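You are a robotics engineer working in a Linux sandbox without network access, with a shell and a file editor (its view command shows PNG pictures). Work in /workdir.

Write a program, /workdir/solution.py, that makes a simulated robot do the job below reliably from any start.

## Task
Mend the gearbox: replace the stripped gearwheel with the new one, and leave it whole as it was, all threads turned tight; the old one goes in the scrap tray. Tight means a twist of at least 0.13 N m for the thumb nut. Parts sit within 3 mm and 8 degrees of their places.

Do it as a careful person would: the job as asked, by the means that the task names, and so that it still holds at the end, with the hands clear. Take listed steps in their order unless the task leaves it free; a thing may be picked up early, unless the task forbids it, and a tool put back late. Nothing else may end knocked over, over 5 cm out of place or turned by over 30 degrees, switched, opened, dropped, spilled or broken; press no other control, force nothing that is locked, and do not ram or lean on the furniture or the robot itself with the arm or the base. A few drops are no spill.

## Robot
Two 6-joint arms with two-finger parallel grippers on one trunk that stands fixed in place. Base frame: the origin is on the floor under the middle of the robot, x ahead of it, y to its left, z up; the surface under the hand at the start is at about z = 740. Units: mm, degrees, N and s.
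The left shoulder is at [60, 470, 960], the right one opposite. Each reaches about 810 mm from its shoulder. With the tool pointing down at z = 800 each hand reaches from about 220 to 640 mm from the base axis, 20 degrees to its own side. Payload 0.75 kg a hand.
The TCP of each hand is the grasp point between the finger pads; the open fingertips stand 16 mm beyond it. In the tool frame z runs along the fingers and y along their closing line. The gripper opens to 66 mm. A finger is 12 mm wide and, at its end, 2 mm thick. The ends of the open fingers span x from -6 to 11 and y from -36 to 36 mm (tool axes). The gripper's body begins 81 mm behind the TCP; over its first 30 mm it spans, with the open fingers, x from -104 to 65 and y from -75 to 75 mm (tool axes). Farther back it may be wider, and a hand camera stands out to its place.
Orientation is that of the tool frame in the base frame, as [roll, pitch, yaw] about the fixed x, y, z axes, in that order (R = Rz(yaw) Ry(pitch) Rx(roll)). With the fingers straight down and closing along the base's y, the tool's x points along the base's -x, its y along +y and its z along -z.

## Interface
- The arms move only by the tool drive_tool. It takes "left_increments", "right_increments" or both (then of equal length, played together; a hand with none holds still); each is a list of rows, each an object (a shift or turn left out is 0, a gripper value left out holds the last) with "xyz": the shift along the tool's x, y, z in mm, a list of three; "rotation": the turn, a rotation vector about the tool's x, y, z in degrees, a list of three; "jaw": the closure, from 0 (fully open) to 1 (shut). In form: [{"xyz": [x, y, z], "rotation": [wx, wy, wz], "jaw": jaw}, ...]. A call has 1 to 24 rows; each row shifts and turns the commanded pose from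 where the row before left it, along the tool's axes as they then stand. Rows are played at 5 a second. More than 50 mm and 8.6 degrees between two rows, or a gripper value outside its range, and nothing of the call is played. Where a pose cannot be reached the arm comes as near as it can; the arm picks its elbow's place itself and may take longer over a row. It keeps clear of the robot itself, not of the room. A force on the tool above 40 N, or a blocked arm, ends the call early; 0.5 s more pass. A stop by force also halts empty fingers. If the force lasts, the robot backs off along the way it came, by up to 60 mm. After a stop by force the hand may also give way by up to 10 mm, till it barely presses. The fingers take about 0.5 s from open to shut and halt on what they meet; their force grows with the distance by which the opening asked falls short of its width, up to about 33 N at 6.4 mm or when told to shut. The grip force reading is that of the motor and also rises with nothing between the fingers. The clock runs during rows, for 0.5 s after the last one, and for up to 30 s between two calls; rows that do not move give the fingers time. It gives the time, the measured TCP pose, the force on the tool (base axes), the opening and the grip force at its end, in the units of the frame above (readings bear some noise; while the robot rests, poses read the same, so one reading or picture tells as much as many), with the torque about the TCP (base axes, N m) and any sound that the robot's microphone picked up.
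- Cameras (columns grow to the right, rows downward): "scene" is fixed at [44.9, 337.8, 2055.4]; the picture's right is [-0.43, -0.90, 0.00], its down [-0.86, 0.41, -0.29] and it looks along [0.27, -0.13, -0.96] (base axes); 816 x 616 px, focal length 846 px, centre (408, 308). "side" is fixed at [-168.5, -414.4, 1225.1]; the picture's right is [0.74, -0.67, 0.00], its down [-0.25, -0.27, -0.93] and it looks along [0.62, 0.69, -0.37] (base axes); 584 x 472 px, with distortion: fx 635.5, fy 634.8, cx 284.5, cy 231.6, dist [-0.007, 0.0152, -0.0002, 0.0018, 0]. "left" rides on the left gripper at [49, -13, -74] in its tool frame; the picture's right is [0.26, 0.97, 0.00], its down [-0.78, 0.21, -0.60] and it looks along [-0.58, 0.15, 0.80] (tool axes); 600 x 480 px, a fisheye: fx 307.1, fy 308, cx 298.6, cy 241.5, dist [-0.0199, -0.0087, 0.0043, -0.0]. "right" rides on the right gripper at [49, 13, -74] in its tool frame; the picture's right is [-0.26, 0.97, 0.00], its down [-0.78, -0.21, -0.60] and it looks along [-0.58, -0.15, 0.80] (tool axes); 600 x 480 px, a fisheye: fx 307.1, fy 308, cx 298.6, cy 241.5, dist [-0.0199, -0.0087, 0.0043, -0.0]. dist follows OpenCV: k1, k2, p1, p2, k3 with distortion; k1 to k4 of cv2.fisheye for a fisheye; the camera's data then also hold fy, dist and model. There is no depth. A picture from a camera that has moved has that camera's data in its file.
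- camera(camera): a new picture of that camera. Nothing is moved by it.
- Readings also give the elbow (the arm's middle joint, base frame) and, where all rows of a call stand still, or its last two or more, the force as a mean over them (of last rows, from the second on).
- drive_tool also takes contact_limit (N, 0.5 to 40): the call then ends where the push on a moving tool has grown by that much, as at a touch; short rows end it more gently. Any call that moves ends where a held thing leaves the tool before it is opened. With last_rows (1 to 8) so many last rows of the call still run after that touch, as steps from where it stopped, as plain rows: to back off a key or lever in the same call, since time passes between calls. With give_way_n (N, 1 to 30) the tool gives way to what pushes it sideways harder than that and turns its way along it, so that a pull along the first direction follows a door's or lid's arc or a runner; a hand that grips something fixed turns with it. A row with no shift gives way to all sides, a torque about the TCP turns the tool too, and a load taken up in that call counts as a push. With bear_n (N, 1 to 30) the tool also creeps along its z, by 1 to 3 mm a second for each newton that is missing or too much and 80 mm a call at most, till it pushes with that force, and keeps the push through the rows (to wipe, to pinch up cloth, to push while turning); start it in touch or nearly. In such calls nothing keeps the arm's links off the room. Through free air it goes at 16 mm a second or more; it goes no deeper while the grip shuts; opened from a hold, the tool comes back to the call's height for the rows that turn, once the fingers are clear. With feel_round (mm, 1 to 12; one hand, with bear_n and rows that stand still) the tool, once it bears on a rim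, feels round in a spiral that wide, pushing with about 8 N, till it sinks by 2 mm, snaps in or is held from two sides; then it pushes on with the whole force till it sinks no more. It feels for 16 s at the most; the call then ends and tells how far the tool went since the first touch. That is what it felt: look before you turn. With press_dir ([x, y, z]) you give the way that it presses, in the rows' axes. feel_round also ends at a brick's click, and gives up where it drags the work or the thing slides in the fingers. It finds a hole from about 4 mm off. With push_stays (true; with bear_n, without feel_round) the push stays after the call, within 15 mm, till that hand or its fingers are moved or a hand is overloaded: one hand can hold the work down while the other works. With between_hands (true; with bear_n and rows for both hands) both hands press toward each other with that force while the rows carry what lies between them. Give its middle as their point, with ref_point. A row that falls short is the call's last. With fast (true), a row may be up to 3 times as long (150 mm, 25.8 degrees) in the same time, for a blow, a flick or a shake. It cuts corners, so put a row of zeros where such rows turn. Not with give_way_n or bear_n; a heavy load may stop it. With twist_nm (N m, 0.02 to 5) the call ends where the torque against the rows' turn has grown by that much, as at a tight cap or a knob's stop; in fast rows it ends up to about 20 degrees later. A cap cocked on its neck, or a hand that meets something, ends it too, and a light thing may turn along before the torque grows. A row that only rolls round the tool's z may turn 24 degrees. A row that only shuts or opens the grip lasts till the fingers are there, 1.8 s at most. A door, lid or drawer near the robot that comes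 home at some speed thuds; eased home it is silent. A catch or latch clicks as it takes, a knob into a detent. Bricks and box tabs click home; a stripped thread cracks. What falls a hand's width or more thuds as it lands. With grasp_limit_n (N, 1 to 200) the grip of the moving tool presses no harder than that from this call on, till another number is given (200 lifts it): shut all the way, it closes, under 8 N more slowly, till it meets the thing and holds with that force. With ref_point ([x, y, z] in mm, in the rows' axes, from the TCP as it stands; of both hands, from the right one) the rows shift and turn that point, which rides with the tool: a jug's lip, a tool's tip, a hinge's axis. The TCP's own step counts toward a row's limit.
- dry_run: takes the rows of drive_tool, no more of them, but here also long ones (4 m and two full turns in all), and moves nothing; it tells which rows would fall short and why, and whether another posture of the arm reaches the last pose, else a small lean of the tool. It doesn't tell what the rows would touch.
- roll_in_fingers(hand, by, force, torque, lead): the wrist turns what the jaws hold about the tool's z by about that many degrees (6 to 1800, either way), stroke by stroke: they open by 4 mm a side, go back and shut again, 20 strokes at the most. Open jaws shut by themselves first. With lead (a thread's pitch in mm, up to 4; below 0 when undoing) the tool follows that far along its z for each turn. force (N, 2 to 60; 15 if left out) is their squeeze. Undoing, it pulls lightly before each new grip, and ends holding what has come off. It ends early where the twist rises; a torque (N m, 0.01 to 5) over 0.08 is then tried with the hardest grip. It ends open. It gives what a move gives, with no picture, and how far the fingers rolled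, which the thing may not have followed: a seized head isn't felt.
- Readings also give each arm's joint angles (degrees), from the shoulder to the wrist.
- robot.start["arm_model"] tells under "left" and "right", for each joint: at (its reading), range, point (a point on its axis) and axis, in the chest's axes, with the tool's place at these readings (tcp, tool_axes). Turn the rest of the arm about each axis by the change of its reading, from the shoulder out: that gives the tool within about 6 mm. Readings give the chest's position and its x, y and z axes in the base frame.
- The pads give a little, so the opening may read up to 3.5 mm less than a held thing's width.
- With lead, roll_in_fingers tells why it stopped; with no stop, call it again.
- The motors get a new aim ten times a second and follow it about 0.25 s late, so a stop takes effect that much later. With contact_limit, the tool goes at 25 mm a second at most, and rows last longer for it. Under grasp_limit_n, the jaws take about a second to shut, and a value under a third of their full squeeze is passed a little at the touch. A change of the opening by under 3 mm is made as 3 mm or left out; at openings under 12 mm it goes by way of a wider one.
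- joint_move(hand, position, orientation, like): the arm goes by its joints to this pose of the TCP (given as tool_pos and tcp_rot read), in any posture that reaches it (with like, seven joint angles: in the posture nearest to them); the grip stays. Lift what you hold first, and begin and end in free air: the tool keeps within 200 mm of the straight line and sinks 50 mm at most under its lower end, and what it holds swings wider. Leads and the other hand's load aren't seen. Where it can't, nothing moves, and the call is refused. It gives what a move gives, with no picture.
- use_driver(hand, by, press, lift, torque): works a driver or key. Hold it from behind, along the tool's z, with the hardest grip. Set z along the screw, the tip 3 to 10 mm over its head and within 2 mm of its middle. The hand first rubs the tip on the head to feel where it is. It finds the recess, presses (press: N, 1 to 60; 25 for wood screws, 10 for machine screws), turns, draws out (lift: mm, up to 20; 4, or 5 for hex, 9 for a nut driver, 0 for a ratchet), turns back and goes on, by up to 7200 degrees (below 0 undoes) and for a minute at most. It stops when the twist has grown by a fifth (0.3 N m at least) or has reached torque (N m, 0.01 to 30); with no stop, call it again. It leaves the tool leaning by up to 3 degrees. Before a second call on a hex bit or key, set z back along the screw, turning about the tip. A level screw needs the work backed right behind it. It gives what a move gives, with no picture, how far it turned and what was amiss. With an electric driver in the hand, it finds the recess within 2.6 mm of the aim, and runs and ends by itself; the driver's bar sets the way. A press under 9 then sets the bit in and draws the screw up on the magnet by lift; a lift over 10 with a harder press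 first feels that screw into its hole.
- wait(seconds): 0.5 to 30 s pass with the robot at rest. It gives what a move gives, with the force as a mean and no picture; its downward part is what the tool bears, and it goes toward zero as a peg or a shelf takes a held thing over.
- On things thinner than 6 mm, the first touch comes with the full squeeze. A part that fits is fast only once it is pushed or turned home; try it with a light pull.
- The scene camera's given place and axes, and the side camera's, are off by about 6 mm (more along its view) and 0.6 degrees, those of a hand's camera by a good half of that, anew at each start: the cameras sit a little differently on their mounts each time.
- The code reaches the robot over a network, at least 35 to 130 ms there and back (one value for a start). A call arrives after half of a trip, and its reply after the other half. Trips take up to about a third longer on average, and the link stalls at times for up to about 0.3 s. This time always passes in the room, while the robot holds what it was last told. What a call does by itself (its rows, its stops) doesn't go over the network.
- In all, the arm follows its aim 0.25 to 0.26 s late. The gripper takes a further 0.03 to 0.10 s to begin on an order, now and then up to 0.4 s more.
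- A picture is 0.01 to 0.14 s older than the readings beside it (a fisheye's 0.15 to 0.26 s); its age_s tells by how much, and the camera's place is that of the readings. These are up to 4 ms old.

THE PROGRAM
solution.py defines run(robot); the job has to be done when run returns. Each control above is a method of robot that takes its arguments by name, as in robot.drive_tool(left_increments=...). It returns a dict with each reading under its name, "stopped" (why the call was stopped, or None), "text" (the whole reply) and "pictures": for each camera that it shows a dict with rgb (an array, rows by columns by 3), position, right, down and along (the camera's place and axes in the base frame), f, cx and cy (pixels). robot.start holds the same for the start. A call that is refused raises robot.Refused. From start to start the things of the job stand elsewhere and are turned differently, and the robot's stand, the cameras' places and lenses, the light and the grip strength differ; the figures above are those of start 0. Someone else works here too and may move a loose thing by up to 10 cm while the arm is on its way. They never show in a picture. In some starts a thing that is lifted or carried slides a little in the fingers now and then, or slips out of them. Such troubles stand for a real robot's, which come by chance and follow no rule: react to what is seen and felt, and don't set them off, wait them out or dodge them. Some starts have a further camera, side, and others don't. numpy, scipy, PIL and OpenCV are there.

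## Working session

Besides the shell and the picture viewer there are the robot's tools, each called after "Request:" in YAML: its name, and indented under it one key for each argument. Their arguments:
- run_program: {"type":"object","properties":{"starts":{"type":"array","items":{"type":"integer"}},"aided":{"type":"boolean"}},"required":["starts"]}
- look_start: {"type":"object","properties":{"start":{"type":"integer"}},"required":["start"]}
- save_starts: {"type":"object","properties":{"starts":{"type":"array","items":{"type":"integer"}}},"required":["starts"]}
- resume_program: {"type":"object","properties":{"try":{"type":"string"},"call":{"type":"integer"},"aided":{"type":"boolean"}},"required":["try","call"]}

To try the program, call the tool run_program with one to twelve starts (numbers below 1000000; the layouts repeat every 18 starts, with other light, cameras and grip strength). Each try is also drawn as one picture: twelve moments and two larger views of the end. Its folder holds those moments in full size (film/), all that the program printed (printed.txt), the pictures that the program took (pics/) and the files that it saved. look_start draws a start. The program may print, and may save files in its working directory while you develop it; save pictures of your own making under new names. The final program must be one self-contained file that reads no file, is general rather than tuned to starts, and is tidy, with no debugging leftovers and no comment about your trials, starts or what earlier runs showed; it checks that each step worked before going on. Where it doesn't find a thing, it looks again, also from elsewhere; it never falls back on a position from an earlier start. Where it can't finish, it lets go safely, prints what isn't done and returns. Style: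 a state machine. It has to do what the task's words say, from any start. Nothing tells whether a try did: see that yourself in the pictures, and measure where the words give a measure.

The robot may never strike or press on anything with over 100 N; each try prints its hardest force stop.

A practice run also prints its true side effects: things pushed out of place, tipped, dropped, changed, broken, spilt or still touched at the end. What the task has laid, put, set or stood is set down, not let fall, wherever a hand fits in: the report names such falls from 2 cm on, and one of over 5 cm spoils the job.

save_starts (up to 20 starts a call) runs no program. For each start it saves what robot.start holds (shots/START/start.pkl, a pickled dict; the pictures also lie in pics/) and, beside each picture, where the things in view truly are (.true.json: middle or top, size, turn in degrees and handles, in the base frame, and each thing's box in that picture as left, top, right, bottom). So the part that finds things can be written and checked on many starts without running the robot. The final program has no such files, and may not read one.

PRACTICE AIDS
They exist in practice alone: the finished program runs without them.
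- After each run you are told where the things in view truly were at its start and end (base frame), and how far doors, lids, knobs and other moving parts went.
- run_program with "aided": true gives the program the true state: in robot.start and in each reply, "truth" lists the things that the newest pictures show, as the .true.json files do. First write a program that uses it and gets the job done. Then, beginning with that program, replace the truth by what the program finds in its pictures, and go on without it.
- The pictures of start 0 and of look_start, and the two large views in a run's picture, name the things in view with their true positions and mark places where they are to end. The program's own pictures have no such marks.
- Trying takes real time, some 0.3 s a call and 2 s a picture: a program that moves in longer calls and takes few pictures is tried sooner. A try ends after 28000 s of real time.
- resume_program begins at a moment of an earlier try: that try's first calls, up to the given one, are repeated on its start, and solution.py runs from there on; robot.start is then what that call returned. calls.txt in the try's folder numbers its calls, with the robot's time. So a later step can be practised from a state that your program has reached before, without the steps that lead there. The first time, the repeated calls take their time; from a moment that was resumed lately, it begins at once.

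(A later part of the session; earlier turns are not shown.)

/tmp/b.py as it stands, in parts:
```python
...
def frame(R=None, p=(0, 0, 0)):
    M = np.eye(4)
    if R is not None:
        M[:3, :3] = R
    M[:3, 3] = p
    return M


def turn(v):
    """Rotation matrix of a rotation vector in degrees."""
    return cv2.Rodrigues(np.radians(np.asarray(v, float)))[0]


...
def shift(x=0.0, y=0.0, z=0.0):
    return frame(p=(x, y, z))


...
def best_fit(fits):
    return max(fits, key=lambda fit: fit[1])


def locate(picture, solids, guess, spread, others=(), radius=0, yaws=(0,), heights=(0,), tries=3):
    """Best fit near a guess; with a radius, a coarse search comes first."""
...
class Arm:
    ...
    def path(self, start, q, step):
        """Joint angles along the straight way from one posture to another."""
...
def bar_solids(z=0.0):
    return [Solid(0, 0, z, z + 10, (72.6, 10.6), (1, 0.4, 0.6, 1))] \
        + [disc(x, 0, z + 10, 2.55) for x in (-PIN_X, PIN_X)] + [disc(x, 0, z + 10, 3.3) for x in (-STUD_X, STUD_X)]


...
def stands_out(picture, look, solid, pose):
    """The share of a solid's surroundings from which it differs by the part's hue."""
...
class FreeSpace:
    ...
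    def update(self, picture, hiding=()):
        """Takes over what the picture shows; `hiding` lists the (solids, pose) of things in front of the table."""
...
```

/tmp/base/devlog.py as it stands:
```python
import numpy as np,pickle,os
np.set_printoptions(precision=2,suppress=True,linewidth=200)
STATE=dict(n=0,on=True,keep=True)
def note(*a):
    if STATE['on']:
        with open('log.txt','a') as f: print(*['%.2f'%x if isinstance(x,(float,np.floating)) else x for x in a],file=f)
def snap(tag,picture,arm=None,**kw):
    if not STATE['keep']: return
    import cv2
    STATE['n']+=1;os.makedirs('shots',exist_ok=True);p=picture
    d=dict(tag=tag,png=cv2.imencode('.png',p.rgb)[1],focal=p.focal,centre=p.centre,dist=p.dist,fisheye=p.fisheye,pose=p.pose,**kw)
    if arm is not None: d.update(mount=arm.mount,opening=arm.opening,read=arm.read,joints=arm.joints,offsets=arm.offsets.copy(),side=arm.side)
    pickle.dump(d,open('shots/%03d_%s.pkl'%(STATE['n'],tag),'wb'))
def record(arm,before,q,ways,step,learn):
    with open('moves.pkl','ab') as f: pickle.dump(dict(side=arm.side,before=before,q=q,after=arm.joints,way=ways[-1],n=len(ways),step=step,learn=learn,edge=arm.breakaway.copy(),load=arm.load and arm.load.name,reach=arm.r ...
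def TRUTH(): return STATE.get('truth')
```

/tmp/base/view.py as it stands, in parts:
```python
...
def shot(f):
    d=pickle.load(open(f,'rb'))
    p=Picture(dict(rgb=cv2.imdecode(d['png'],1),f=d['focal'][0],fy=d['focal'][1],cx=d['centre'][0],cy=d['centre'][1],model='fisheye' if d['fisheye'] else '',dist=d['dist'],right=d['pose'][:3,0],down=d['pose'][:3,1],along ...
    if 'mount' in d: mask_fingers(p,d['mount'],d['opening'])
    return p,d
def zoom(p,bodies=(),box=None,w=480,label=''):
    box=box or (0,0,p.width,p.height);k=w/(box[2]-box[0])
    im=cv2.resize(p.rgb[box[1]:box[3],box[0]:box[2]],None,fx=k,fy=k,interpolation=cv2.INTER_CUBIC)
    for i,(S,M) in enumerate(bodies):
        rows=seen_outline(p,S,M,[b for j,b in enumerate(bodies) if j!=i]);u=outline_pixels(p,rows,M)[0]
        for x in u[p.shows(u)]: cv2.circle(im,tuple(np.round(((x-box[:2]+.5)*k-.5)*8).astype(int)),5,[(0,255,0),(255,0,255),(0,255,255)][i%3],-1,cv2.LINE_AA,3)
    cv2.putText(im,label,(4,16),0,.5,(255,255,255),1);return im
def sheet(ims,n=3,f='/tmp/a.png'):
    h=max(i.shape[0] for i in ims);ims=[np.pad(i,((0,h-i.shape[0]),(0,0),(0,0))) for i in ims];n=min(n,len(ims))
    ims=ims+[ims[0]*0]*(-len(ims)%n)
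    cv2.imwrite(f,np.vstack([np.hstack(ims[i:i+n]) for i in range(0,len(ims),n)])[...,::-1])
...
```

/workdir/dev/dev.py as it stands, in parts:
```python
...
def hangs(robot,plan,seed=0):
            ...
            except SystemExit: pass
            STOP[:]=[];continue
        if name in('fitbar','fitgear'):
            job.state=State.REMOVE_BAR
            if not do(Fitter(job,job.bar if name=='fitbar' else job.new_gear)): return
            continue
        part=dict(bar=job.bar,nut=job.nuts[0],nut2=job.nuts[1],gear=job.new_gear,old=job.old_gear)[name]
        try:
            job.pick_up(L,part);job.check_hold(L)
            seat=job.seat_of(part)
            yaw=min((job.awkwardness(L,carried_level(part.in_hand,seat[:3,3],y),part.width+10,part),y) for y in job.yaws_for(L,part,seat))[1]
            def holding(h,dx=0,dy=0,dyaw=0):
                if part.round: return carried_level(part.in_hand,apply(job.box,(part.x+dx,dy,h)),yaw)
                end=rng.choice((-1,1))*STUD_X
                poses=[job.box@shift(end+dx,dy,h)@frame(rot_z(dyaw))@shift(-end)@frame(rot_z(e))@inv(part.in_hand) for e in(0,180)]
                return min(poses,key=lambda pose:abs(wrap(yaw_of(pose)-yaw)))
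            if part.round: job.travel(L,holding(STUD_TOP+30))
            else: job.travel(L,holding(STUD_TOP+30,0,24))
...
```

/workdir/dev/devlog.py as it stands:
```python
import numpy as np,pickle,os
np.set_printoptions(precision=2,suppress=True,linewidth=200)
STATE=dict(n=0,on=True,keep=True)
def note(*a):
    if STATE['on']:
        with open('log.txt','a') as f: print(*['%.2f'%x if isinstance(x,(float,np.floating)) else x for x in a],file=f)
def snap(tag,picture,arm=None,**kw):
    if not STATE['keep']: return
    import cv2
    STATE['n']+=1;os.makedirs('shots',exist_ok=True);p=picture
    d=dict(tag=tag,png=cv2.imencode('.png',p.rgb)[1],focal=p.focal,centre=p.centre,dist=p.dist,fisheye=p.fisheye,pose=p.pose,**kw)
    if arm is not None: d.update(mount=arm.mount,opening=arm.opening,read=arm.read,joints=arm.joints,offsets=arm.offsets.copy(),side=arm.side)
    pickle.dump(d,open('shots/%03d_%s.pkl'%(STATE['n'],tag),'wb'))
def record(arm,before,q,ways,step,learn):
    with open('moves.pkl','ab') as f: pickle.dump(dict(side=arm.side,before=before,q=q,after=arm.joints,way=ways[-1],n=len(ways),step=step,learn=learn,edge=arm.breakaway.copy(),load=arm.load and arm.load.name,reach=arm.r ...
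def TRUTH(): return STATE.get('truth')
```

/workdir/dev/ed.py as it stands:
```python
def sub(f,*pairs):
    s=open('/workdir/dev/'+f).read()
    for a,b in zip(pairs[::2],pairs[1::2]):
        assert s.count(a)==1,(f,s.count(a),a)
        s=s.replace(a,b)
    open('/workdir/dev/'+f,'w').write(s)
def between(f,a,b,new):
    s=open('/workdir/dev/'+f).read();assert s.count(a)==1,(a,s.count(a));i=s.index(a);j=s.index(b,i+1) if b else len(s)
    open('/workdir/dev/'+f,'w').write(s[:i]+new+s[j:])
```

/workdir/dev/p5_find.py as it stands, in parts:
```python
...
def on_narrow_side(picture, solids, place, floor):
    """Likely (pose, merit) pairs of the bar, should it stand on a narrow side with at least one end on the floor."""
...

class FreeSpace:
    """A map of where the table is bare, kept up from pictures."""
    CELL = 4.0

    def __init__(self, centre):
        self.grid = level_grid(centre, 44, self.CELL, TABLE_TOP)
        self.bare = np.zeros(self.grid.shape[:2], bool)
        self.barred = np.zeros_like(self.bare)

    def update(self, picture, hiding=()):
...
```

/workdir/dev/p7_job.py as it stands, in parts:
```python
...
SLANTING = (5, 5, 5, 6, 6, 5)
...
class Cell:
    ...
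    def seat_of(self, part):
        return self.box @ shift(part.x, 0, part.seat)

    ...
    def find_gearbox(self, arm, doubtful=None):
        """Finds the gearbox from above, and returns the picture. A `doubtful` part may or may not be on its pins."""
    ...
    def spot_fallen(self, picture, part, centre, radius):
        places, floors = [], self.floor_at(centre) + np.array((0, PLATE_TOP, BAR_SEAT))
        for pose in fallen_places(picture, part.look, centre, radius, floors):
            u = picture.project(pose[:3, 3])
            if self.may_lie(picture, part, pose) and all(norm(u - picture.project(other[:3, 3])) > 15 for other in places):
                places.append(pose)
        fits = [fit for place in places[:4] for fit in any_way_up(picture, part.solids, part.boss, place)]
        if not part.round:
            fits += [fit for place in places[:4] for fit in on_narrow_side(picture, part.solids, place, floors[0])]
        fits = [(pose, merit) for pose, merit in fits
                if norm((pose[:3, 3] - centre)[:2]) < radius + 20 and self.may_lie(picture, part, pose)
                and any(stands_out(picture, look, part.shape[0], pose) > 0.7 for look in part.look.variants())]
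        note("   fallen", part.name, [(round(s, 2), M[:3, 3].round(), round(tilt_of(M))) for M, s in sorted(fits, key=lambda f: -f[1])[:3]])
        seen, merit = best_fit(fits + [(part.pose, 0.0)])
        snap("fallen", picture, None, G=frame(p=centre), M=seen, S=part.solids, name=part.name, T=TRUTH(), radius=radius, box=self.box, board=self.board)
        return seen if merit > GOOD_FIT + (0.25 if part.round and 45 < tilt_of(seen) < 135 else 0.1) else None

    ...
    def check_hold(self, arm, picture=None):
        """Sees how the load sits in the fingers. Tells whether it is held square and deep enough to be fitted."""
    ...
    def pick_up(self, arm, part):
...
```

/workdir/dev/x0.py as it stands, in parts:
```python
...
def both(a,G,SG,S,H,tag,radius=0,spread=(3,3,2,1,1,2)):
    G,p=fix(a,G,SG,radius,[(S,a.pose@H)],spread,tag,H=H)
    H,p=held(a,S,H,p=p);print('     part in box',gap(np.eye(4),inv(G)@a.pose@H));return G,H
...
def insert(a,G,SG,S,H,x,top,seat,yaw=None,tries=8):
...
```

```bash
cd /workdir/dev; cat > /tmp/e.py <<'EOF'
import sys;sys.path.insert(0,'/workdir/dev')
from ed import *
sub('p5_find.py','''class FreeSpace:
''','''def on_studs(picture, solids, seat):
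    """Likely (pose, merit) pairs of the bar, should it hang aslant on one stud or lie on the tips of both."""
    ways = [((0, 0, 0), 24)] + [(side * np.array(tilt), z) for tilt, z in (((0, 10, 0), 14), ((24, 0, 0), 21)) for side in (1, -1)]
    return [locate(picture, solids, seat @ frame(turn(tilt), (0, 0, z)), SLANTING, (), 14) for tilt, z in ways]


class FreeSpace:
''')
sub('p7_job.py','''for fit in on_narrow_side(picture, part.solids, place, floors[0])]
''','''for fit in on_narrow_side(picture, part.solids, place, floors[0])]
            fits += on_studs(picture, part.solids, self.seat_of(part))
''')
EOF
python /tmp/e.py; time timeout 560 python t44.py
```

```text
161 207multiprocessing.pool.RemoteTraceback: 
"""
Traceback (most recent call last):
  File "/workdir/dev/t44.py", line 10, in one
    M=job.spot(p,bar,c,d['radius'])
  File "/workdir/dev/p7_job.py", line 363, in spot
    seen = (self.spot_fallen if part.fallen else self.spot_upright)(picture, part, centre, radius)
  File "/workdir/dev/p7_job.py", line 394, in spot_fallen
    fits += on_studs(picture, part.solids, self.seat_of(part))
            ~~~~~~~~^^^^^^^^^^^^^^^^^^^^^^^^^^^^^^^^^^^^^^^^^^
  File "/workdir/dev/p5_find.py", line 148, in on_studs
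    return [locate(picture, solids, seat @ frame(turn(tilt), (0, 0, z)), SLANTING, (), 14) for tilt, z in ways]
                                                                         ^^^^^^^^
NameError: name 'SLANTING' is not defined
"""

The above exception was the direct cause of the following exception:

Traceback (most recent call last):
  File "/workdir/dev/t44.py", line 21, in <module>
    R=P.map(one,L,1);e=[r[4] for r in R]
NameError: name 'SLANTING' is not defined

real	0m41.624s
user	1m20.356s
sys	0m0.527s
```

```bash
cd /workdir/dev; sed -i 's/(0, 0, z)), SLANTING, (), 14) for tilt/(0, 0, z)), (4, 4, 3, 8, 3, 3), (), 14) for tilt/' p5_find.py; time timeout 560 python t44.py
```

```text
161 207
top good 22 none 11 wrong 8 t 2.153658536585366
  [('start0/126', 852.0, 26, 220, 22), ('start0/135', 852.0, 26, 220, 28), ('start0/140', 852.0, 26, 40, 94), ('start0/144', 852.0, 26, 40, 23), ('start1/171', 852.0, 23, 40, 20), ('start1/175', 852.0, 23, 40, 20), ('start4/153', 852.0, 22, 40, 24), ('start4/157', 852.0, 22, 220, 26), ('start6/143', 852.0, 23, 40, None), ('start6/176', 852.0, 23, 220, None), ('start7/204', 855.0, 180, 220, None), ('start8/109', 855.0, 0, 220, None), ('start8/145', 855.0, 0, 40, None), ('start8/149', 855.0, 0, 220, None)]
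hung good 11 none 9 wrong 6 t 1.9846153846153847
  [('start1/069', 846.0, 9, 220, 17), ('start2/092', 845.0, 11, 220, None), ('start4/082', 846.0, 171, 40, 16), ('start9/075', 845.0, 12, 220, None), ('start9/125', 846.0, 9, 220, None), ('start0/168', 845.0, 12, 40, None), ('start1/056', 846.0, 9, 40, 18), ('start1/087', 845.0, 12, 40, None), ('start10/115', 846.0, 11, 220, None), ('start11/107', 845.0, 10, 40, 16), ('start2/079', 845.0, 10, 220, None), ('start4/049', 846.0, 10, 40, 17), ('start4/091', 845.0, 11, 40, 16), ('start8/050', 845.0, 10, 220, None)]
real	1m12.063s
user	2m19.877s
sys	0m0.850s
```

```bash
cd /workdir/dev; cat > t45.py <<'EOF'
from view import *
import devlog;devlog.STATE.update(on=False,keep=False)
S=bar_solids()+BAR_UNDERSIDE;ims=[]
for k in 'start6/143 start6/176 start7/204 start8/109 start8/145 start2/092 start9/075 start0/168 start1/087'.split():
    for f in glob.glob('/workdir/runs/06[34]_%s/shots/%s_fallen.pkl'%tuple(k.split('/')))[-1:]:
        p,d=shot(f);fits=on_studs(p,S,d['box']@shift(0,0,77));M,s=best_fit(fits)
        ims.append(zoom(p,[(S,M)],label='%s %.2f so %.2f'%(k,s,stands_out(p,BAR_LOOK,S[0],M))))
sheet(ims)
EOF
timeout 200 python t45.py
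```

```text
(no output)
```

View /tmp/a.png

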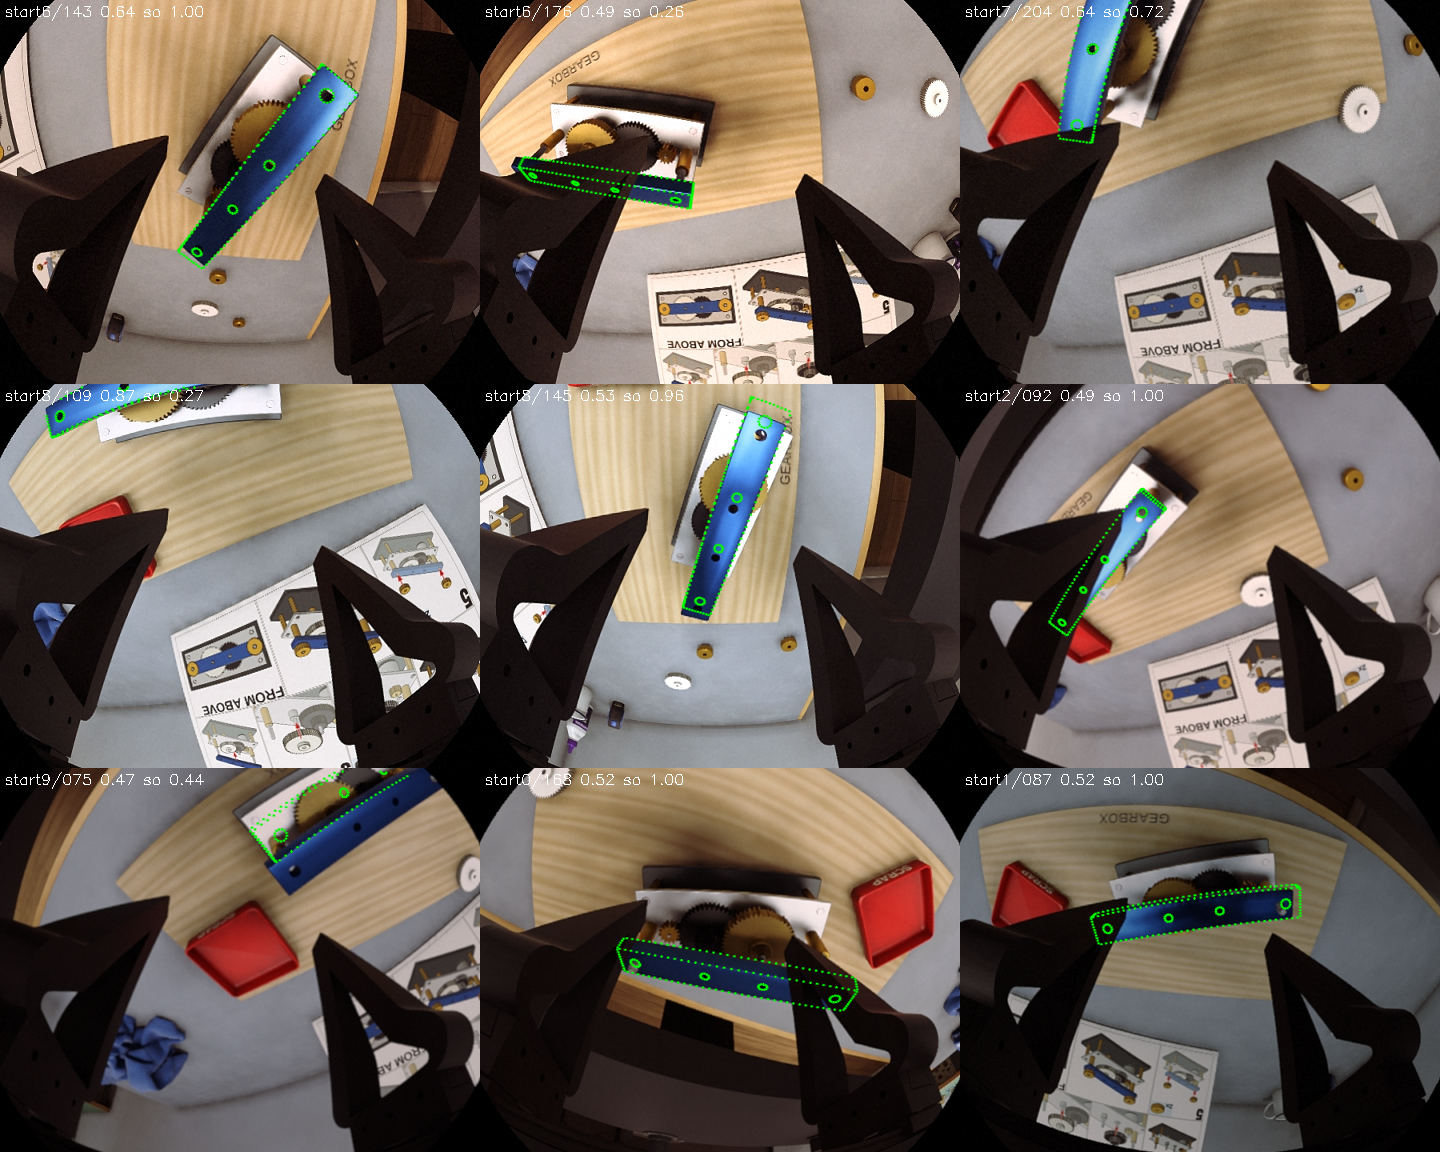

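```bash
cd /workdir/dev; cat > /tmp/e.py <<'EOF'
import sys;sys.path.insert(0,'/workdir/dev')
from ed import *
sub('dev.py',"            job.pick_up(L,part);job.check_hold(L)\n","            job.pick_up(L,part);job.check_hold(L);job.find_gearbox(L)\n")
sub('p5_find.py','''    ways = [((0, 0, 0), 24)] + [(side * np.array(tilt), z) for tilt, z in (((0, 10, 0), 14), ((24, 0, 0), 21)) for side in (1, -1)]
    return [locate(picture, solids, seat @ frame(turn(tilt), (0, 0, z)), (4, 4, 3, 8, 3, 3), (), 14) for tilt, z in ways]
''','''    return [locate(picture, solids, seat @ frame(turn((roll, slope, 0)), (0, 0, z)), (4, 4, 3, 8, 3, 3), (), 20)
            for roll, slope, z in ((0, 10, 14), (0, -10, 14), (0, 0, 24), (24, 0, 21), (-24, 0, 21))]
''')
EOF
python /tmp/e.py; python -c "import dev"
cat > /workdir/solution.py <<'EOF'
import sys;sys.path.insert(0,'/workdir/dev')
import dev
def run(robot): dev.hangs(robot,['bar']*3+['scrap']+['gear']*4+['fitgear','fitbar']+['nut']*4,2)
EOF
```

```text
(no output)
```

Request:
run_program:
  starts: [0,3,6,8,12,13,15,16]
  aided: true

```text
start 0: the program ran to its end; ended at 2273 s after 900 calls; force stops 0; side effects: none; picture: runs/065_start0/film.png
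truly, at the start (base frame, mm): gearbox bed middle [357.0, 122.0, 799.0], turned -65.0 degrees; idler gear middle [350.0, 137.0, 809.0], turned -65.0 degrees; gearwheel middle [414.0, 327.0, 757.0], turned 135.0 degrees; bearing bar middle [357.0, 122.0, 831.0], turned -65.0 degrees; thumb nut middle [330.0, 178.0, 843.0], turned -65.0 degrees; thumb nut middle [383.0, 66.0, 843.0], turned -65.0 degrees; stripped gearwheel middle [364.0, 106.0, 817.0], turned -65.0 degrees; scrap top [445.0, -42.0, 753.0], turned 149.0 degrees; scrap tray middle [445.0, -42.0, 760.0], turned 149.0 degrees; gearbox work board middle [388.0, 107.0, 744.0], turned -81.0 degrees; blue club t-shirt middle [514.0, -415.0, 775.0], its own corners (two of the hem, then the upper outer ends) [[539.0, -474.0, 741.0], [491.0, -424.0, 741.0], [525.0, -309.0, 741.0], [553.0, -390.0, 741.0]], the middle of its top edge [536.0, -399.0, 817.0], 17% lying open
truly, at the end (base frame, mm): gearbox bed middle [359.0, 119.0, 799.0], turned -63.0 degrees; idler gear middle [352.0, 135.0, 809.0], turned -64.0 degrees; gearwheel middle [374.0, 76.0, 820.0], turned -137.0 degrees; bearing bar middle [393.0, 500.0, 745.0], turned 6.0 degrees; thumb nut middle [471.0, 410.0, 747.0], turned -123.0 degrees; thumb nut middle [536.0, 410.0, 747.0], turned -113.0 degrees; stripped gearwheel middle [438.0, -31.0, 761.0], turned -67.0 degrees; scrap top [445.0, -42.0, 753.0], turned 149.0 degrees; blue club t-shirt middle [514.0, -415.0, 775.0], its own corners (two of the hem, then the upper outer ends) [[539.0, -474.0, 741.0], [491.0, -424.0, 741.0], [525.0, -309.0, 741.0], [553.0, -390.0, 741.0]], the middle of its top edge [536.0, -399.0, 817.0], 17% lying open; gearbox work board middle [388.0, 107.0,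 744.0], turned -81.0 degrees
0 bar [(845.0, 12)] -> [(745.0, 0)] 33 calls 
While taking the bearing bar off: the bearing bar sticks to the gearbox.
1 bar [(846.0, 11)] -> [(745.0, 0)] 55 calls 
2 bar [(845.0, 12)] -> [(745.0, 0)] 33 calls 
While taking the bearing bar off: the left arm does not find the new gearwheel within its reach.
While fetching a part with the other arm: the right arm does not find the new gearwheel within its reach.
While taking the bearing bar off: the left arm does not find the new gearwheel within its reach.
While fetching a part with the other arm: the right arm does not find the new gearwheel within its reach.
While taking the bearing bar off: the left arm does not find the new gearwheel within its reach.
While fetching a part with the other arm: the right arm does not find the new gearwheel within its reach.
While taking the bearing bar off: the left arm does not find the new gearwheel within its reach.
While fetching a part with the other arm: the right arm does not find the new gearwheel within its reach.
While taking the bearing bar off: the left arm does not find the new gearwheel within its reach.
While fetching a part with the other arm: the right arm does not find the new gearwheel within its reach.
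Not done: taking the bearing bar off; putting the stripped gearwheel in the scrap tray; fitting the new gearwheel; fitting the bearing bar; screwing the thumb nuts tight; checking the mended gearbox; putting the gearbox back.
4 gear [(820.0, 122)] -> [(820.0, 122)] 491 calls LOST

start 3: the program ran to its end; ended at 1836 s after 1055 calls; force stops 0; side effects: none; picture: runs/065_start3/film.png
truly, at the start (base frame, mm): gearbox bed middle [337.0, 58.0, 799.0], turned -82.0 degrees; idler gear middle [335.0, 75.0, 809.0], turned -82.0 degrees; gearwheel middle [460.0, 145.0, 757.0], turned 149.0 degrees; bearing bar middle [337.0, 58.0, 831.0], turned -82.0 degrees; thumb nut middle [329.0, 120.0, 843.0], turned -82.0 degrees; thumb nut middle [346.0, -3.0, 843.0], turned -82.0 degrees; stripped gearwheel middle [340.0, 42.0, 817.0], turned -82.0 degrees; scrap top [417.0, -159.0, 753.0], turned 156.0 degrees; scrap tray middle [417.0, -159.0, 760.0], turned 156.0 degrees; gearbox work board middle [391.0, -10.0, 744.0], turned -82.0 degrees; gearbox leaflet middle [702.0, 39.0, 873.0], turned -95.0 degrees
truly, at the end (base frame, mm): gearbox bed middle [325.0, 68.0, 799.0], turned -84.0 degrees; idler gear middle [324.0, 85.0, 809.0], turned -85.0 degrees; gearwheel middle [327.0, 51.0, 817.0], turned -17.0 degrees; bearing bar middle [325.0, 68.0, 831.0], turned 96.0 degrees; thumb nut middle [291.0, 326.0, 747.0], turned -83.0 degrees; thumb nut middle [484.0, 306.0, 747.0], turned 16.0 degrees; stripped gearwheel middle [418.0, -162.0, 761.0], turned -119.0 degrees; scrap top [420.0, -162.0, 753.0], turned 157.0 degrees; blue club t-shirt middle [464.0, -465.0, 775.0], its own corners (two of the hem, then the upper outer ends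) [[488.0, -525.0, 741.0], [441.0, -474.0, 741.0], [475.0, -359.0, 741.0], [503.0, -440.0, 741.0]], the middle of its top edge [486.0, -449.0, 817.0], 17% lying open; gearbox work board middle [391.0, -10.0, 744.0], turned -82.0 degrees; scrap tray middle [420.0, -162.0, 760.0], turned 157.0 degrees; tape measure middle [650.0, 554.0, 773.0], turned -115.0 degrees
While taking the bearing bar off: the bearing bar sticks to the gearbox.
0 bar [(845.0, 12)] -> [(745.0, 0)] 73 calls 
!! 294 stopped in row 5 (left hand): the held thing left the tool; the commanded pose is now the  []
before drop: the left arm was stopped: stopped in row 5 (left hand): the held thing left the tool; the commanded pose is now the measured one
2 bar [(831.0, 0)] -> [(745.0, 0)] 32 calls 
4 gear [(836.0, 14)] -> [(748.0, 0)] 43 calls 
!! 517 stopped in row 14 (left hand): the held thing left the tool; the commanded pose is now the ['heard: thud']
While taking the bearing bar off: the left arm was stopped: stopped in row 14 (left hand): the held thing left the tool; the commanded pose is now the measured one.
5 gear [(817.0, 0)] -> [(748.0, 0)] 57 calls 
6 gear [(817.0, 0)] -> [(748.0, 0)] 32 calls 
While taking the bearing bar off: the left arm does not find the new gearwheel within its reach.
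7 gear [(837.0, 18)] -> [(748.0, 0)] 111 calls 
10 nut [(747.0, 0), (849.0, 0)] -> [(747.0, 0), (747.0, 0)] 31 calls 
11 nut [(747.0, 0), (849.0, 0)] -> [(747.0, 0), (747.0, 0)] 31 calls 
12 nut [(747.0, 0), (747.0, 0)] -> [(747.0, 0), (747.0, 0)] 39 calls 
13 nut [(747.0, 0), (747.0, 180)] -> [(747.0, 0), (747.0, 180)] 43 calls

start 6: the program ran to its end; ended at 2432 s after 978 calls; force stops 0; side effects: none; picture: runs/065_start6/film.png
truly, at the start (base frame, mm): gearbox bed middle [466.0, 35.0, 799.0], turned -96.0 degrees; idler gear middle [467.0, 52.0, 809.0], turned -96.0 degrees; gearwheel middle [356.0, 112.0, 757.0], turned -20.0 degrees; bearing bar middle [466.0, 35.0, 831.0], turned -96.0 degrees; thumb nut middle [472.0, 97.0, 843.0], turned -96.0 degrees; thumb nut middle [459.0, -26.0, 843.0], turned -96.0 degrees; stripped gearwheel middle [464.0, 18.0, 817.0], turned -96.0 degrees; scrap top [442.0, -119.0, 753.0], turned -114.0 degrees; scrap tray middle [442.0, -119.0, 760.0], turned -114.0 degrees; gearbox work board middle [426.0, 32.0, 744.0], turned -98.0 degrees
truly, at the end (base frame, mm): gearbox bed middle [408.0, 80.0, 799.0], turned -128.0 degrees; idler gear middle [419.0, 94.0, 809.0], turned -128.0 degrees; gearwheel middle [411.0, 41.0, 822.0], turned -106.0 degrees; bearing bar middle [363.0, 350.0, 751.0], turned 166.0 degrees; thumb nut middle [461.0, 312.0, 747.0], turned -153.0 degrees; thumb nut middle [444.0, 485.0, 747.0], turned -88.0 degrees; stripped gearwheel middle [441.0, -116.0, 761.0], turned -142.0 degrees; scrap top [442.0, -118.0, 753.0], turned -114.0 degrees; blue club t-shirt middle [564.0, -465.0, 775.0], its own corners (two of the hem, then the upper outer ends) [[588.0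, -525.0, 741.0], [541.0, -474.0, 741.0], [575.0, -359.0, 741.0], [603.0, -440.0, 741.0]], the middle of its top edge [586.0, -449.0, 817.0], 17% lying open; scrap tray middle [442.0, -118.0, 760.0], turned -114.0 degrees
0 bar [(831.0, 0)] -> [(745.0, 0)] 31 calls 
1 bar [(831.0, 0)] -> [(745.0, 0)] 33 calls 
!! 337 stopped in row 6 (left hand): the held thing left the tool; the commanded pose is now the  []
before drop: the left arm was stopped: stopped in row 6 (left hand): the held thing left the tool; the commanded pose is now the measured one
4 gear [(817.0, 0)] -> [(748.0, 0)] 38 calls 
While taking the bearing bar off: the left arm does not find the new gearwheel within its reach.
While fetching a part with the other arm: the right arm does not find the new gearwheel within its reach.
While taking the bearing bar off: the left arm does not find the new gearwheel within its reach.
While fetching a part with the other arm: the right arm does not find the new gearwheel within its reach.
While taking the bearing bar off: the left arm does not find the new gearwheel within its reach.
While fetching a part with the other arm: the right arm does not find the new gearwheel within its reach.
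While taking the bearing bar off: the left arm does not find the new gearwheel within its reach.
While fetching a part with the other arm: the right arm does not find the new gearwheel within its reach.
While taking the bearing bar off: the left arm does not find the new gearwheel within its reach.
While fetching a part with the other arm: the right arm does not find the new gearwheel within its reach.
Not done: taking the bearing bar off; putting the stripped gearwheel in the scrap tray; fitting the new gearwheel; fitting the bearing bar; screwing the thumb nuts tight; checking the mended gearbox; putting the gearbox back.
5 gear [(823.0, 90)] -> [(822.0, 90)] 513 calls LOST

start 8: the program ran to its end; ended at 2514 s after 1047 calls; force stops 0; side effects: none; picture: runs/065_start8/film.png
truly, at the start (base frame, mm): gearbox bed middle [427.0, 67.0, 799.0], turned -89.0 degrees; idler gear middle [427.0, 84.0, 809.0], turned -89.0 degrees; gearwheel middle [412.0, 219.0, 757.0], turned -49.0 degrees; bearing bar middle [427.0, 67.0, 831.0], turned -89.0 degrees; thumb nut middle [426.0, 129.0, 843.0], turned -89.0 degrees; thumb nut middle [429.0, 5.0, 843.0], turned -89.0 degrees; stripped gearwheel middle [428.0, 50.0, 817.0], turned -89.0 degrees; scrap top [472.0, -93.0, 753.0], turned 166.0 degrees; gearbox work board middle [430.0, 40.0, 744.0], turned -92.0 degrees; scrap tray middle [472.0, -93.0, 760.0], turned 166.0 degrees
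truly, at the end (base frame, mm): gearbox bed middle [373.0, 98.0, 799.0], turned -89.0 degrees; idler gear middle [373.0, 115.0, 809.0], turned -89.0 degrees; gearwheel middle [351.0, 70.0, 823.0], turned 77.0 degrees; bearing bar middle [369.0, 474.0, 745.0], turned 1.0 degrees; thumb nut middle [410.0, 323.0, 747.0], turned -87.0 degrees; thumb nut middle [298.0, 331.0, 747.0], turned -85.0 degrees; stripped gearwheel middle [471.0, -94.0, 761.0], turned -152.0 degrees; scrap top [472.0, -93.0, 753.0], turned 166.0 degrees; blue club t-shirt middle [514.0, -415.0, 775.0], its own corners (two of the hem, then the upper outer ends) [[538.0, -475.0, 741.0], [491.0, -424.0, 741.0], [525.0, -309.0, 741.0], [553.0, -390.0, 741.0]], the middle of its top edge [536.0, -399.0, 817.0], 17% lying open
0 bar [(845.0, 10)] -> [(745.0, 0)] 33 calls 
1 bar [(846.0, 11)] -> [(745.0, 0)] 35 calls 
2 bar [(845.0, 11)] -> [(745.0, 0)] 33 calls 
4 gear [(748.0, 180)] -> [(748.0, 0)] 92 calls 
5 gear [(817.0, 0)] -> [(748.0, 0)] 34 calls 
While taking the bearing bar off: the left arm does not find the new gearwheel within its reach.
While fetching a part with the other arm: the right arm does not find the new gearwheel within its reach.
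While taking the bearing bar off: the left arm does not find the new gearwheel within its reach.
While fetching a part with the other arm: the right arm does not find the new gearwheel within its reach.
While taking the bearing bar off: the left arm does not find the new gearwheel within its reach.
While fetching a part with the other arm: the right arm does not find the new gearwheel within its reach.
While taking the bearing bar off: the left arm does not find the new gearwheel within its reach.
While fetching a part with the other arm: the right arm does not find the new gearwheel within its reach.
While taking the bearing bar off: the left arm does not find the new gearwheel within its reach.
While fetching a part with the other arm: the right arm does not find the new gearwheel within its reach.
Not done: taking the bearing bar off; putting the stripped gearwheel in the scrap tray; fitting the new gearwheel; fitting the bearing bar; screwing the thumb nuts tight; checking the mended gearbox; putting the gearbox back.
6 gear [(823.0, 90)] -> [(823.0, 90)] 440 calls LOST

start 12: the program ran to its end; ended at 2352 s after 953 calls; force stops 0; side effects: none; picture: runs/065_start12/film.png
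truly, at the start (base frame, mm): gearbox bed middle [384.0, 77.0, 799.0], turned -83.0 degrees; idler gear middle [382.0, 94.0, 809.0], turned -83.0 degrees; gearwheel middle [411.0, 267.0, 757.0], turned 91.0 degrees; bearing bar middle [384.0, 77.0, 831.0], turned -83.0 degrees; thumb nut middle [377.0, 139.0, 843.0], turned -83.0 degrees; thumb nut middle [392.0, 15.0, 843.0], turned -83.0 degrees; stripped gearwheel middle [386.0, 60.0, 817.0], turned -83.0 degrees; scrap top [398.0, -131.0, 753.0], turned -100.0 degrees; scrap tray middle [398.0, -131.0, 760.0], turned -100.0 degrees; gearbox work board middle [389.0, 42.0, 744.0], turned -100.0 degrees; gearbox leaflet middle [671.0, 192.0, 873.0], turned -90.0 degrees; blue club t-shirt middle [464.0, -415.0, 775.0], its own corners (two of the hem, then the upper outer ends) [[488.0, -475.0, 741.0], [441.0, -424.0, 741.0], [475.0, -309.0, 741.0], [503.0, -390.0, 741.0]], the middle of its top edge [486.0, -399.0, 817.0], 17% lying open
truly, at the end (base frame, mm): gearbox bed middle [362.0, 78.0, 799.0], turned -91.0 degrees; idler gear middle [363.0, 95.0, 809.0], turned -91.0 degrees; gearwheel middle [353.0, 44.0, 822.0], turned -23.0 degrees; bearing bar middle [362.0, 402.0, 745.0], turned 167.0 degrees; thumb nut middle [466.0, 333.0, 747.0], turned -112.0 degrees; thumb nut middle [493.0, 397.0, 747.0], turned -61.0 degrees; stripped gearwheel middle [401.0, -128.0, 761.0], turned -107.0 degrees; scrap top [400.0, -130.0, 753.0], turned -100.0 degrees; blue club t-shirt middle [464.0, -415.0, 775.0], its own corners (two of the hem, then the upper outer ends) [[488.0, -475.0, 741.0], [441.0, -424.0, 741.0], [475.0, -309.0, 741.0], [503.0, -390.0, 741.0]], the middle of its top edge [486.0, -399.0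, 817.0], 17% lying open; scrap tray middle [400.0, -130.0, 760.0], turned -100.0 degrees; tape measure middle [650.0, 604.0, 773.0], turned -115.0 degrees
While taking the bearing bar off: the bearing bar sticks to the gearbox.
0 bar [(845.0, 10)] -> [(745.0, 0)] 66 calls 
1 bar [(831.0, 0)] -> [(745.0, 0)] 32 calls 
While taking the bearing bar off: the bearing bar sticks to the gearbox.
2 bar [(845.0, 11)] -> [(745.0, 0)] 66 calls 
While taking the bearing bar off: the left arm does not find the new gearwheel within its reach.
While fetching a part with the other arm: the right arm does not find the new gearwheel within its reach.
While taking the bearing bar off: the left arm does not find the new gearwheel within its reach.
While fetching a part with the other arm: the right arm does not find the new gearwheel within its reach.
While taking the bearing bar off: the left arm does not find the new gearwheel within its reach.
While fetching a part with the other arm: the right arm does not find the new gearwheel within its reach.
While taking the bearing bar off: the left arm does not find the new gearwheel within its reach.
While fetching a part with the other arm: the right arm does not find the new gearwheel within its reach.
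While taking the bearing bar off: the left arm does not find the new gearwheel within its reach.
While fetching a part with the other arm: the right arm does not find the new gearwheel within its reach.
Not done: taking the bearing bar off; putting the stripped gearwheel in the scrap tray; fitting the new gearwheel; fitting the bearing bar; screwing the thumb nuts tight; checking the mended gearbox; putting the gearbox back.
4 gear [(822.0, 90)] -> [(822.0, 90)] 476 calls LOST

start 13: the program ran to its end; ended at 1563 s after 755 calls; force stops 0; side effects: none; picture: runs/065_start13/film.png
truly, at the start (base frame, mm): gearbox bed middle [386.0, -8.0, 799.0], turned -121.0 degrees; idler gear middle [395.0, 7.0, 809.0], turned -121.0 degrees; gearwheel middle [422.0, 205.0, 757.0], turned 141.0 degrees; bearing bar middle [386.0, -8.0, 831.0], turned -121.0 degrees; thumb nut middle [418.0, 46.0, 843.0], turned -121.0 degrees; thumb nut middle [354.0, -61.0, 843.0], turned -121.0 degrees; stripped gearwheel middle [377.0, -22.0, 817.0], turned -121.0 degrees; scrap top [395.0, -168.0, 753.0], turned 6.0 degrees; scrap tray middle [395.0, -168.0, 760.0], turned 6.0 degrees; gearbox work board middle [421.0, -19.0, 744.0], turned -91.0 degrees; blue club t-shirt middle [464.0, -465.0, 775.0], its own corners (two of the hem, then the upper outer ends) [[488.0, -525.0, 741.0], [441.0, -474.0, 741.0], [475.0, -359.0, 741.0], [503.0, -440.0, 741.0]], the middle of its top edge [486.0, -449.0, 817.0], 17% lying open; gearbox leaflet middle [684.0, 8.0, 873.0], turned -83.0 degrees
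truly, at the end (base frame, mm): gearbox bed middle [378.0, 55.0, 799.0], turned -132.0 degrees; idler gear middle [390.0, 67.0, 809.0], turned -132.0 degrees; gearwheel middle [198.0, 88.0, 748.0], turned 123.0 degrees; bearing bar middle [371.0, 426.0, 745.0], turned 128.0 degrees; thumb nut middle [438.0, 310.0, 747.0], turned 170.0 degrees; thumb nut middle [490.0, 422.0, 747.0], turned 173.0 degrees; stripped gearwheel middle [392.0, -166.0, 761.0], turned -150.0 degrees; scrap top [395.0, -168.0, 753.0], turned 6.0 degrees; blue club t-shirt middle [464.0, -465.0, 775.0], its own corners (two of the hem, then the upper outer ends) [[488.0, -525.0, 741.0], [441.0, -474.0, 741.0], [475.0, -359.0, 741.0], [503.0, -440.0, 741.0]], the middle of its top edge [486.0, -449.0, 817.0], 17% lying open; scrap tray middle [395.0, -168.0, 760.0], turned 6.0 degrees
0 bar [(831.0, 0)] -> [(745.0, 0)] 33 calls 
1 bar [(846.0, 9)] -> [(745.0, 0)] 34 calls 
2 bar [(754.0, 0)] -> [(745.0, 0)] 37 calls 
4 gear [(817.0, 0)] -> [(748.0, 0)] 34 calls 
While taking the bearing bar off: the fingers have missed the new gearwheel.
While taking the bearing bar off: the fingers have missed the new gearwheel.
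While taking the bearing bar off: the fingers have missed the new gearwheel.
While taking the bearing bar off: the fingers have missed the new gearwheel.
While taking the bearing bar off: the fingers have missed the new gearwheel.
While taking the bearing bar off: the fingers have missed the new gearwheel.
While taking the bearing bar off: the fingers have missed the new gearwheel.
While taking the bearing bar off: the fingers have missed the new gearwheel.
While taking the bearing bar off: the fingers have missed the new gearwheel.
While taking the bearing bar off: the fingers have missed the new gearwheel.
Not done: taking the bearing bar off; putting the stripped gearwheel in the scrap tray; fitting the new gearwheel; fitting the bearing bar; screwing the thumb nuts tight; checking the mended gearbox; putting the gearbox back.
5 gear [(748.0, 180)] -> [(748.0, 180)] 273 calls LOST

start 15: the program ran to its end; ended at 1581 s after 953 calls; force stops 1, the hardest at 42 N; side effects: none; picture: runs/065_start15/film.png
truly, at the start (base frame, mm): gearbox bed middle [348.0, 41.0, 799.0], turned -87.0 degrees; idler gear middle [347.0, 58.0, 809.0], turned -87.0 degrees; gearwheel middle [456.0, 52.0, 757.0], turned -11.0 degrees; bearing bar middle [348.0, 41.0, 831.0], turned -87.0 degrees; thumb nut middle [345.0, 102.0, 843.0], turned -87.0 degrees; thumb nut middle [351.0, -21.0, 843.0], turned -87.0 degrees; stripped gearwheel middle [349.0, 24.0, 817.0], turned -87.0 degrees; scrap top [373.0, -165.0, 753.0], turned -99.0 degrees; scrap tray middle [373.0, -165.0, 760.0], turned -99.0 degrees; gearbox work board middle [360.0, 7.0, 744.0], turned -99.0 degrees; gearbox leaflet middle [666.0, 25.0, 873.0], turned -99.0 degrees
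truly, at the end (base frame, mm): gearbox bed middle [305.0, 63.0, 799.0], turned -76.0 degrees; idler gear middle [301.0, 79.0, 809.0], turned -77.0 degrees; gearwheel middle [310.0, 46.0, 817.0], turned 103.0 degrees; bearing bar middle [404.0, 504.0, 745.0], turned 5.0 degrees; thumb nut middle [409.0, 309.0, 747.0], turned -113.0 degrees; thumb nut middle [305.0, 322.0, 747.0], turned -80.0 degrees; stripped gearwheel middle [374.0, -166.0, 761.0], turned -110.0 degrees; scrap top [373.0, -166.0, 753.0], turned -99.0 degrees; blue club t-shirt middle [464.0, -465.0, 775.0], its own corners (two of the hem, then the upper outer ends) [[489.0, -525.0, 741.0], [441.0, -474.0, 741.0], [475.0, -359.0, 741.0], [503.0, -440.0, 741.0]], the middle of its top edge [486.0, -449.0, 817.0], 17% lying open; scrap tray middle [373.0, -166.0, 760.0], turned -99.0 degrees; tape measure middle [650.0, 554.0, 773.0], turned -115.0 degrees
While taking the bearing bar off: the bearing bar sticks to the gearbox.
0 bar [(845.0, 10)] -> [(745.0, 0)] 56 calls 
before drop: the bearing bar is not where it was
2 bar [(831.0, 0)] -> [(745.0, 0)] 31 calls 
4 gear [(817.0, 0)] -> [(748.0, 0)] 32 calls 
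5 gear [(817.0, 0)] -> [(748.0, 0)] 33 calls 
While taking the bearing bar off: the fingers have missed the new gearwheel.
6 gear [(748.0, 0)] -> [(748.0, 0)] 67 calls 
While taking the bearing bar off: the fingers have missed the new gearwheel.
7 gear [(757.0, 0)] -> [(748.0, 0)] 60 calls 
While taking the bearing bar off: the bearing bar sits askew in the fingers.
!! 786 stopped in row 6 (left hand): the force on the tool passed its limit at 42 N (the readings []
While taking the bearing bar off: the left arm was stopped: stopped in row 6 (left hand): the force on the tool passed its limit at 42 N (the readings are from after the stop); the commanded pose is now the measured one.
While taking the bearing bar off: the bearing bar sits askew in the fingers.
While taking the bearing bar off: there is no free place for the bearing bar.
While taking the bearing bar off: the gearbox is not where it was.
While taking the bearing bar off: there is no free place for the bearing bar.
While taking the bearing bar off: the gearbox is not where it was.
While taking the bearing bar off: the gearbox is not where it was.
While taking the bearing bar off: the gearbox is not where it was.
While taking the bearing bar off: the gearbox is not where it was.
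Not done: taking the bearing bar off; putting the stripped gearwheel in the scrap tray; fitting the new gearwheel; fitting the bearing bar; screwing the thumb nuts tight; checking the mended gearbox; putting the gearbox back.

start 16: the program ran to its end; ended at 2461 s after 993 calls; force stops 0; side effects: none; picture: runs/065_start16/film.png
truly, at the start (base frame, mm): gearbox bed middle [355.0, 87.0, 799.0], turned -70.0 degrees; idler gear middle [349.0, 103.0, 809.0], turned -70.0 degrees; gearwheel middle [410.0, 245.0, 757.0], turned 40.0 degrees; bearing bar middle [355.0, 87.0, 831.0], turned -70.0 degrees; thumb nut middle [334.0, 146.0, 843.0], turned -70.0 degrees; thumb nut middle [376.0, 29.0, 843.0], turned -70.0 degrees; stripped gearwheel middle [361.0, 71.0, 817.0], turned -70.0 degrees; scrap top [349.0, -108.0, 753.0], turned -14.0 degrees; scrap tray middle [349.0, -108.0, 760.0], turned -14.0 degrees; gearbox work board middle [325.0, 53.0, 744.0], turned -87.0 degrees; gearbox leaflet middle [662.0, 47.0, 873.0], turned -85.0 degrees; tape measure middle [650.0, 604.0, 773.0], turned -115.0 degrees; enamel mug middle [750.0, 514.0, 780.0], turned -40.0 degrees; blue club t-shirt middle [464.0, -415.0, 775.0], its own corners (two of the hem, then the upper outer ends) [[488.0, -475.0, 741.0], [441.0, -424.0, 741.0], [475.0, -309.0, 741.0], [503.0, -390.0, 741.0]], the middle of its top edge [486.0, -399.0, 817.0], 17% lying open
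truly, at the end (base frame, mm): gearbox bed middle [354.0, 85.0, 799.0], turned -71.0 degrees; idler gear middle [349.0, 101.0, 809.0], turned -71.0 degrees; gearwheel middle [338.0, 66.0, 824.0], turned 64.0 degrees; bearing bar middle [376.0, 426.0, 745.0], turned 96.0 degrees; thumb nut middle [454.0, 331.0, 747.0], turned -136.0 degrees; thumb nut middle [495.0, 395.0, 747.0], turned -123.0 degrees; stripped gearwheel middle [345.0, -99.0, 761.0], turned -81.0 degrees; scrap top [349.0, -108.0, 753.0], turned -14.0 degrees; blue club t-shirt middle [464.0, -415.0, 775.0], its own corners (two of the hem, then the upper outer ends) [[488.0, -475.0, 741.0], [441.0, -424.0, 741.0], [475.0, -309.0, 741.0], [503.0, -390.0, 741.0]], the middle of its top edge [486.0, -399.0, 817.0], 17% lying open; tape measure middle [650.0, 604.0, 773.0], turned -115.0 degrees; scrap tray middle [349.0, -108.0, 760.0], turned -14.0 degrees
0 bar [(831.0, 0)] -> [(745.0, 0)] 32 calls 
While taking the bearing bar off: the bearing bar sticks to the gearbox.
1 bar [(845.0, 12)] -> [(745.0, 0)] 55 calls 
2 bar [(831.0, 0)] -> [(745.0, 0)] 32 calls 
before drop: the new gearwheel is not where it was
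5 gear [(817.0, 0)] -> [(748.0, 0)] 31 calls 
While taking the bearing bar off: the left arm does not find the new gearwheel within its reach.
While fetching a part with the other arm: the right arm does not find the new gearwheel within its reach.
While taking the bearing bar off: the left arm does not find the new gearwheel within its reach.
While fetching a part with the other arm: the right arm does not find the new gearwheel within its reach.
While taking the bearing bar off: the left arm does not find the new gearwheel within its reach.
While fetching a part with the other arm: the right arm does not find the new gearwheel within its reach.
While taking the bearing bar off: the left arm does not find the new gearwheel within its reach.
While fetching a part with the other arm: the right arm does not find the new gearwheel within its reach.
While taking the bearing bar off: the left arm does not find the new gearwheel within its reach.
While fetching a part with the other arm: the right arm does not find the new gearwheel within its reach.
Not done: taking the bearing bar off; putting the stripped gearwheel in the scrap tray; fitting the new gearwheel; fitting the bearing bar; screwing the thumb nuts tight; checking the mended gearbox; putting the gearbox back.
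6 gear [(824.0, 63)] -> [(824.0, 63)] 508 calls LOST
```

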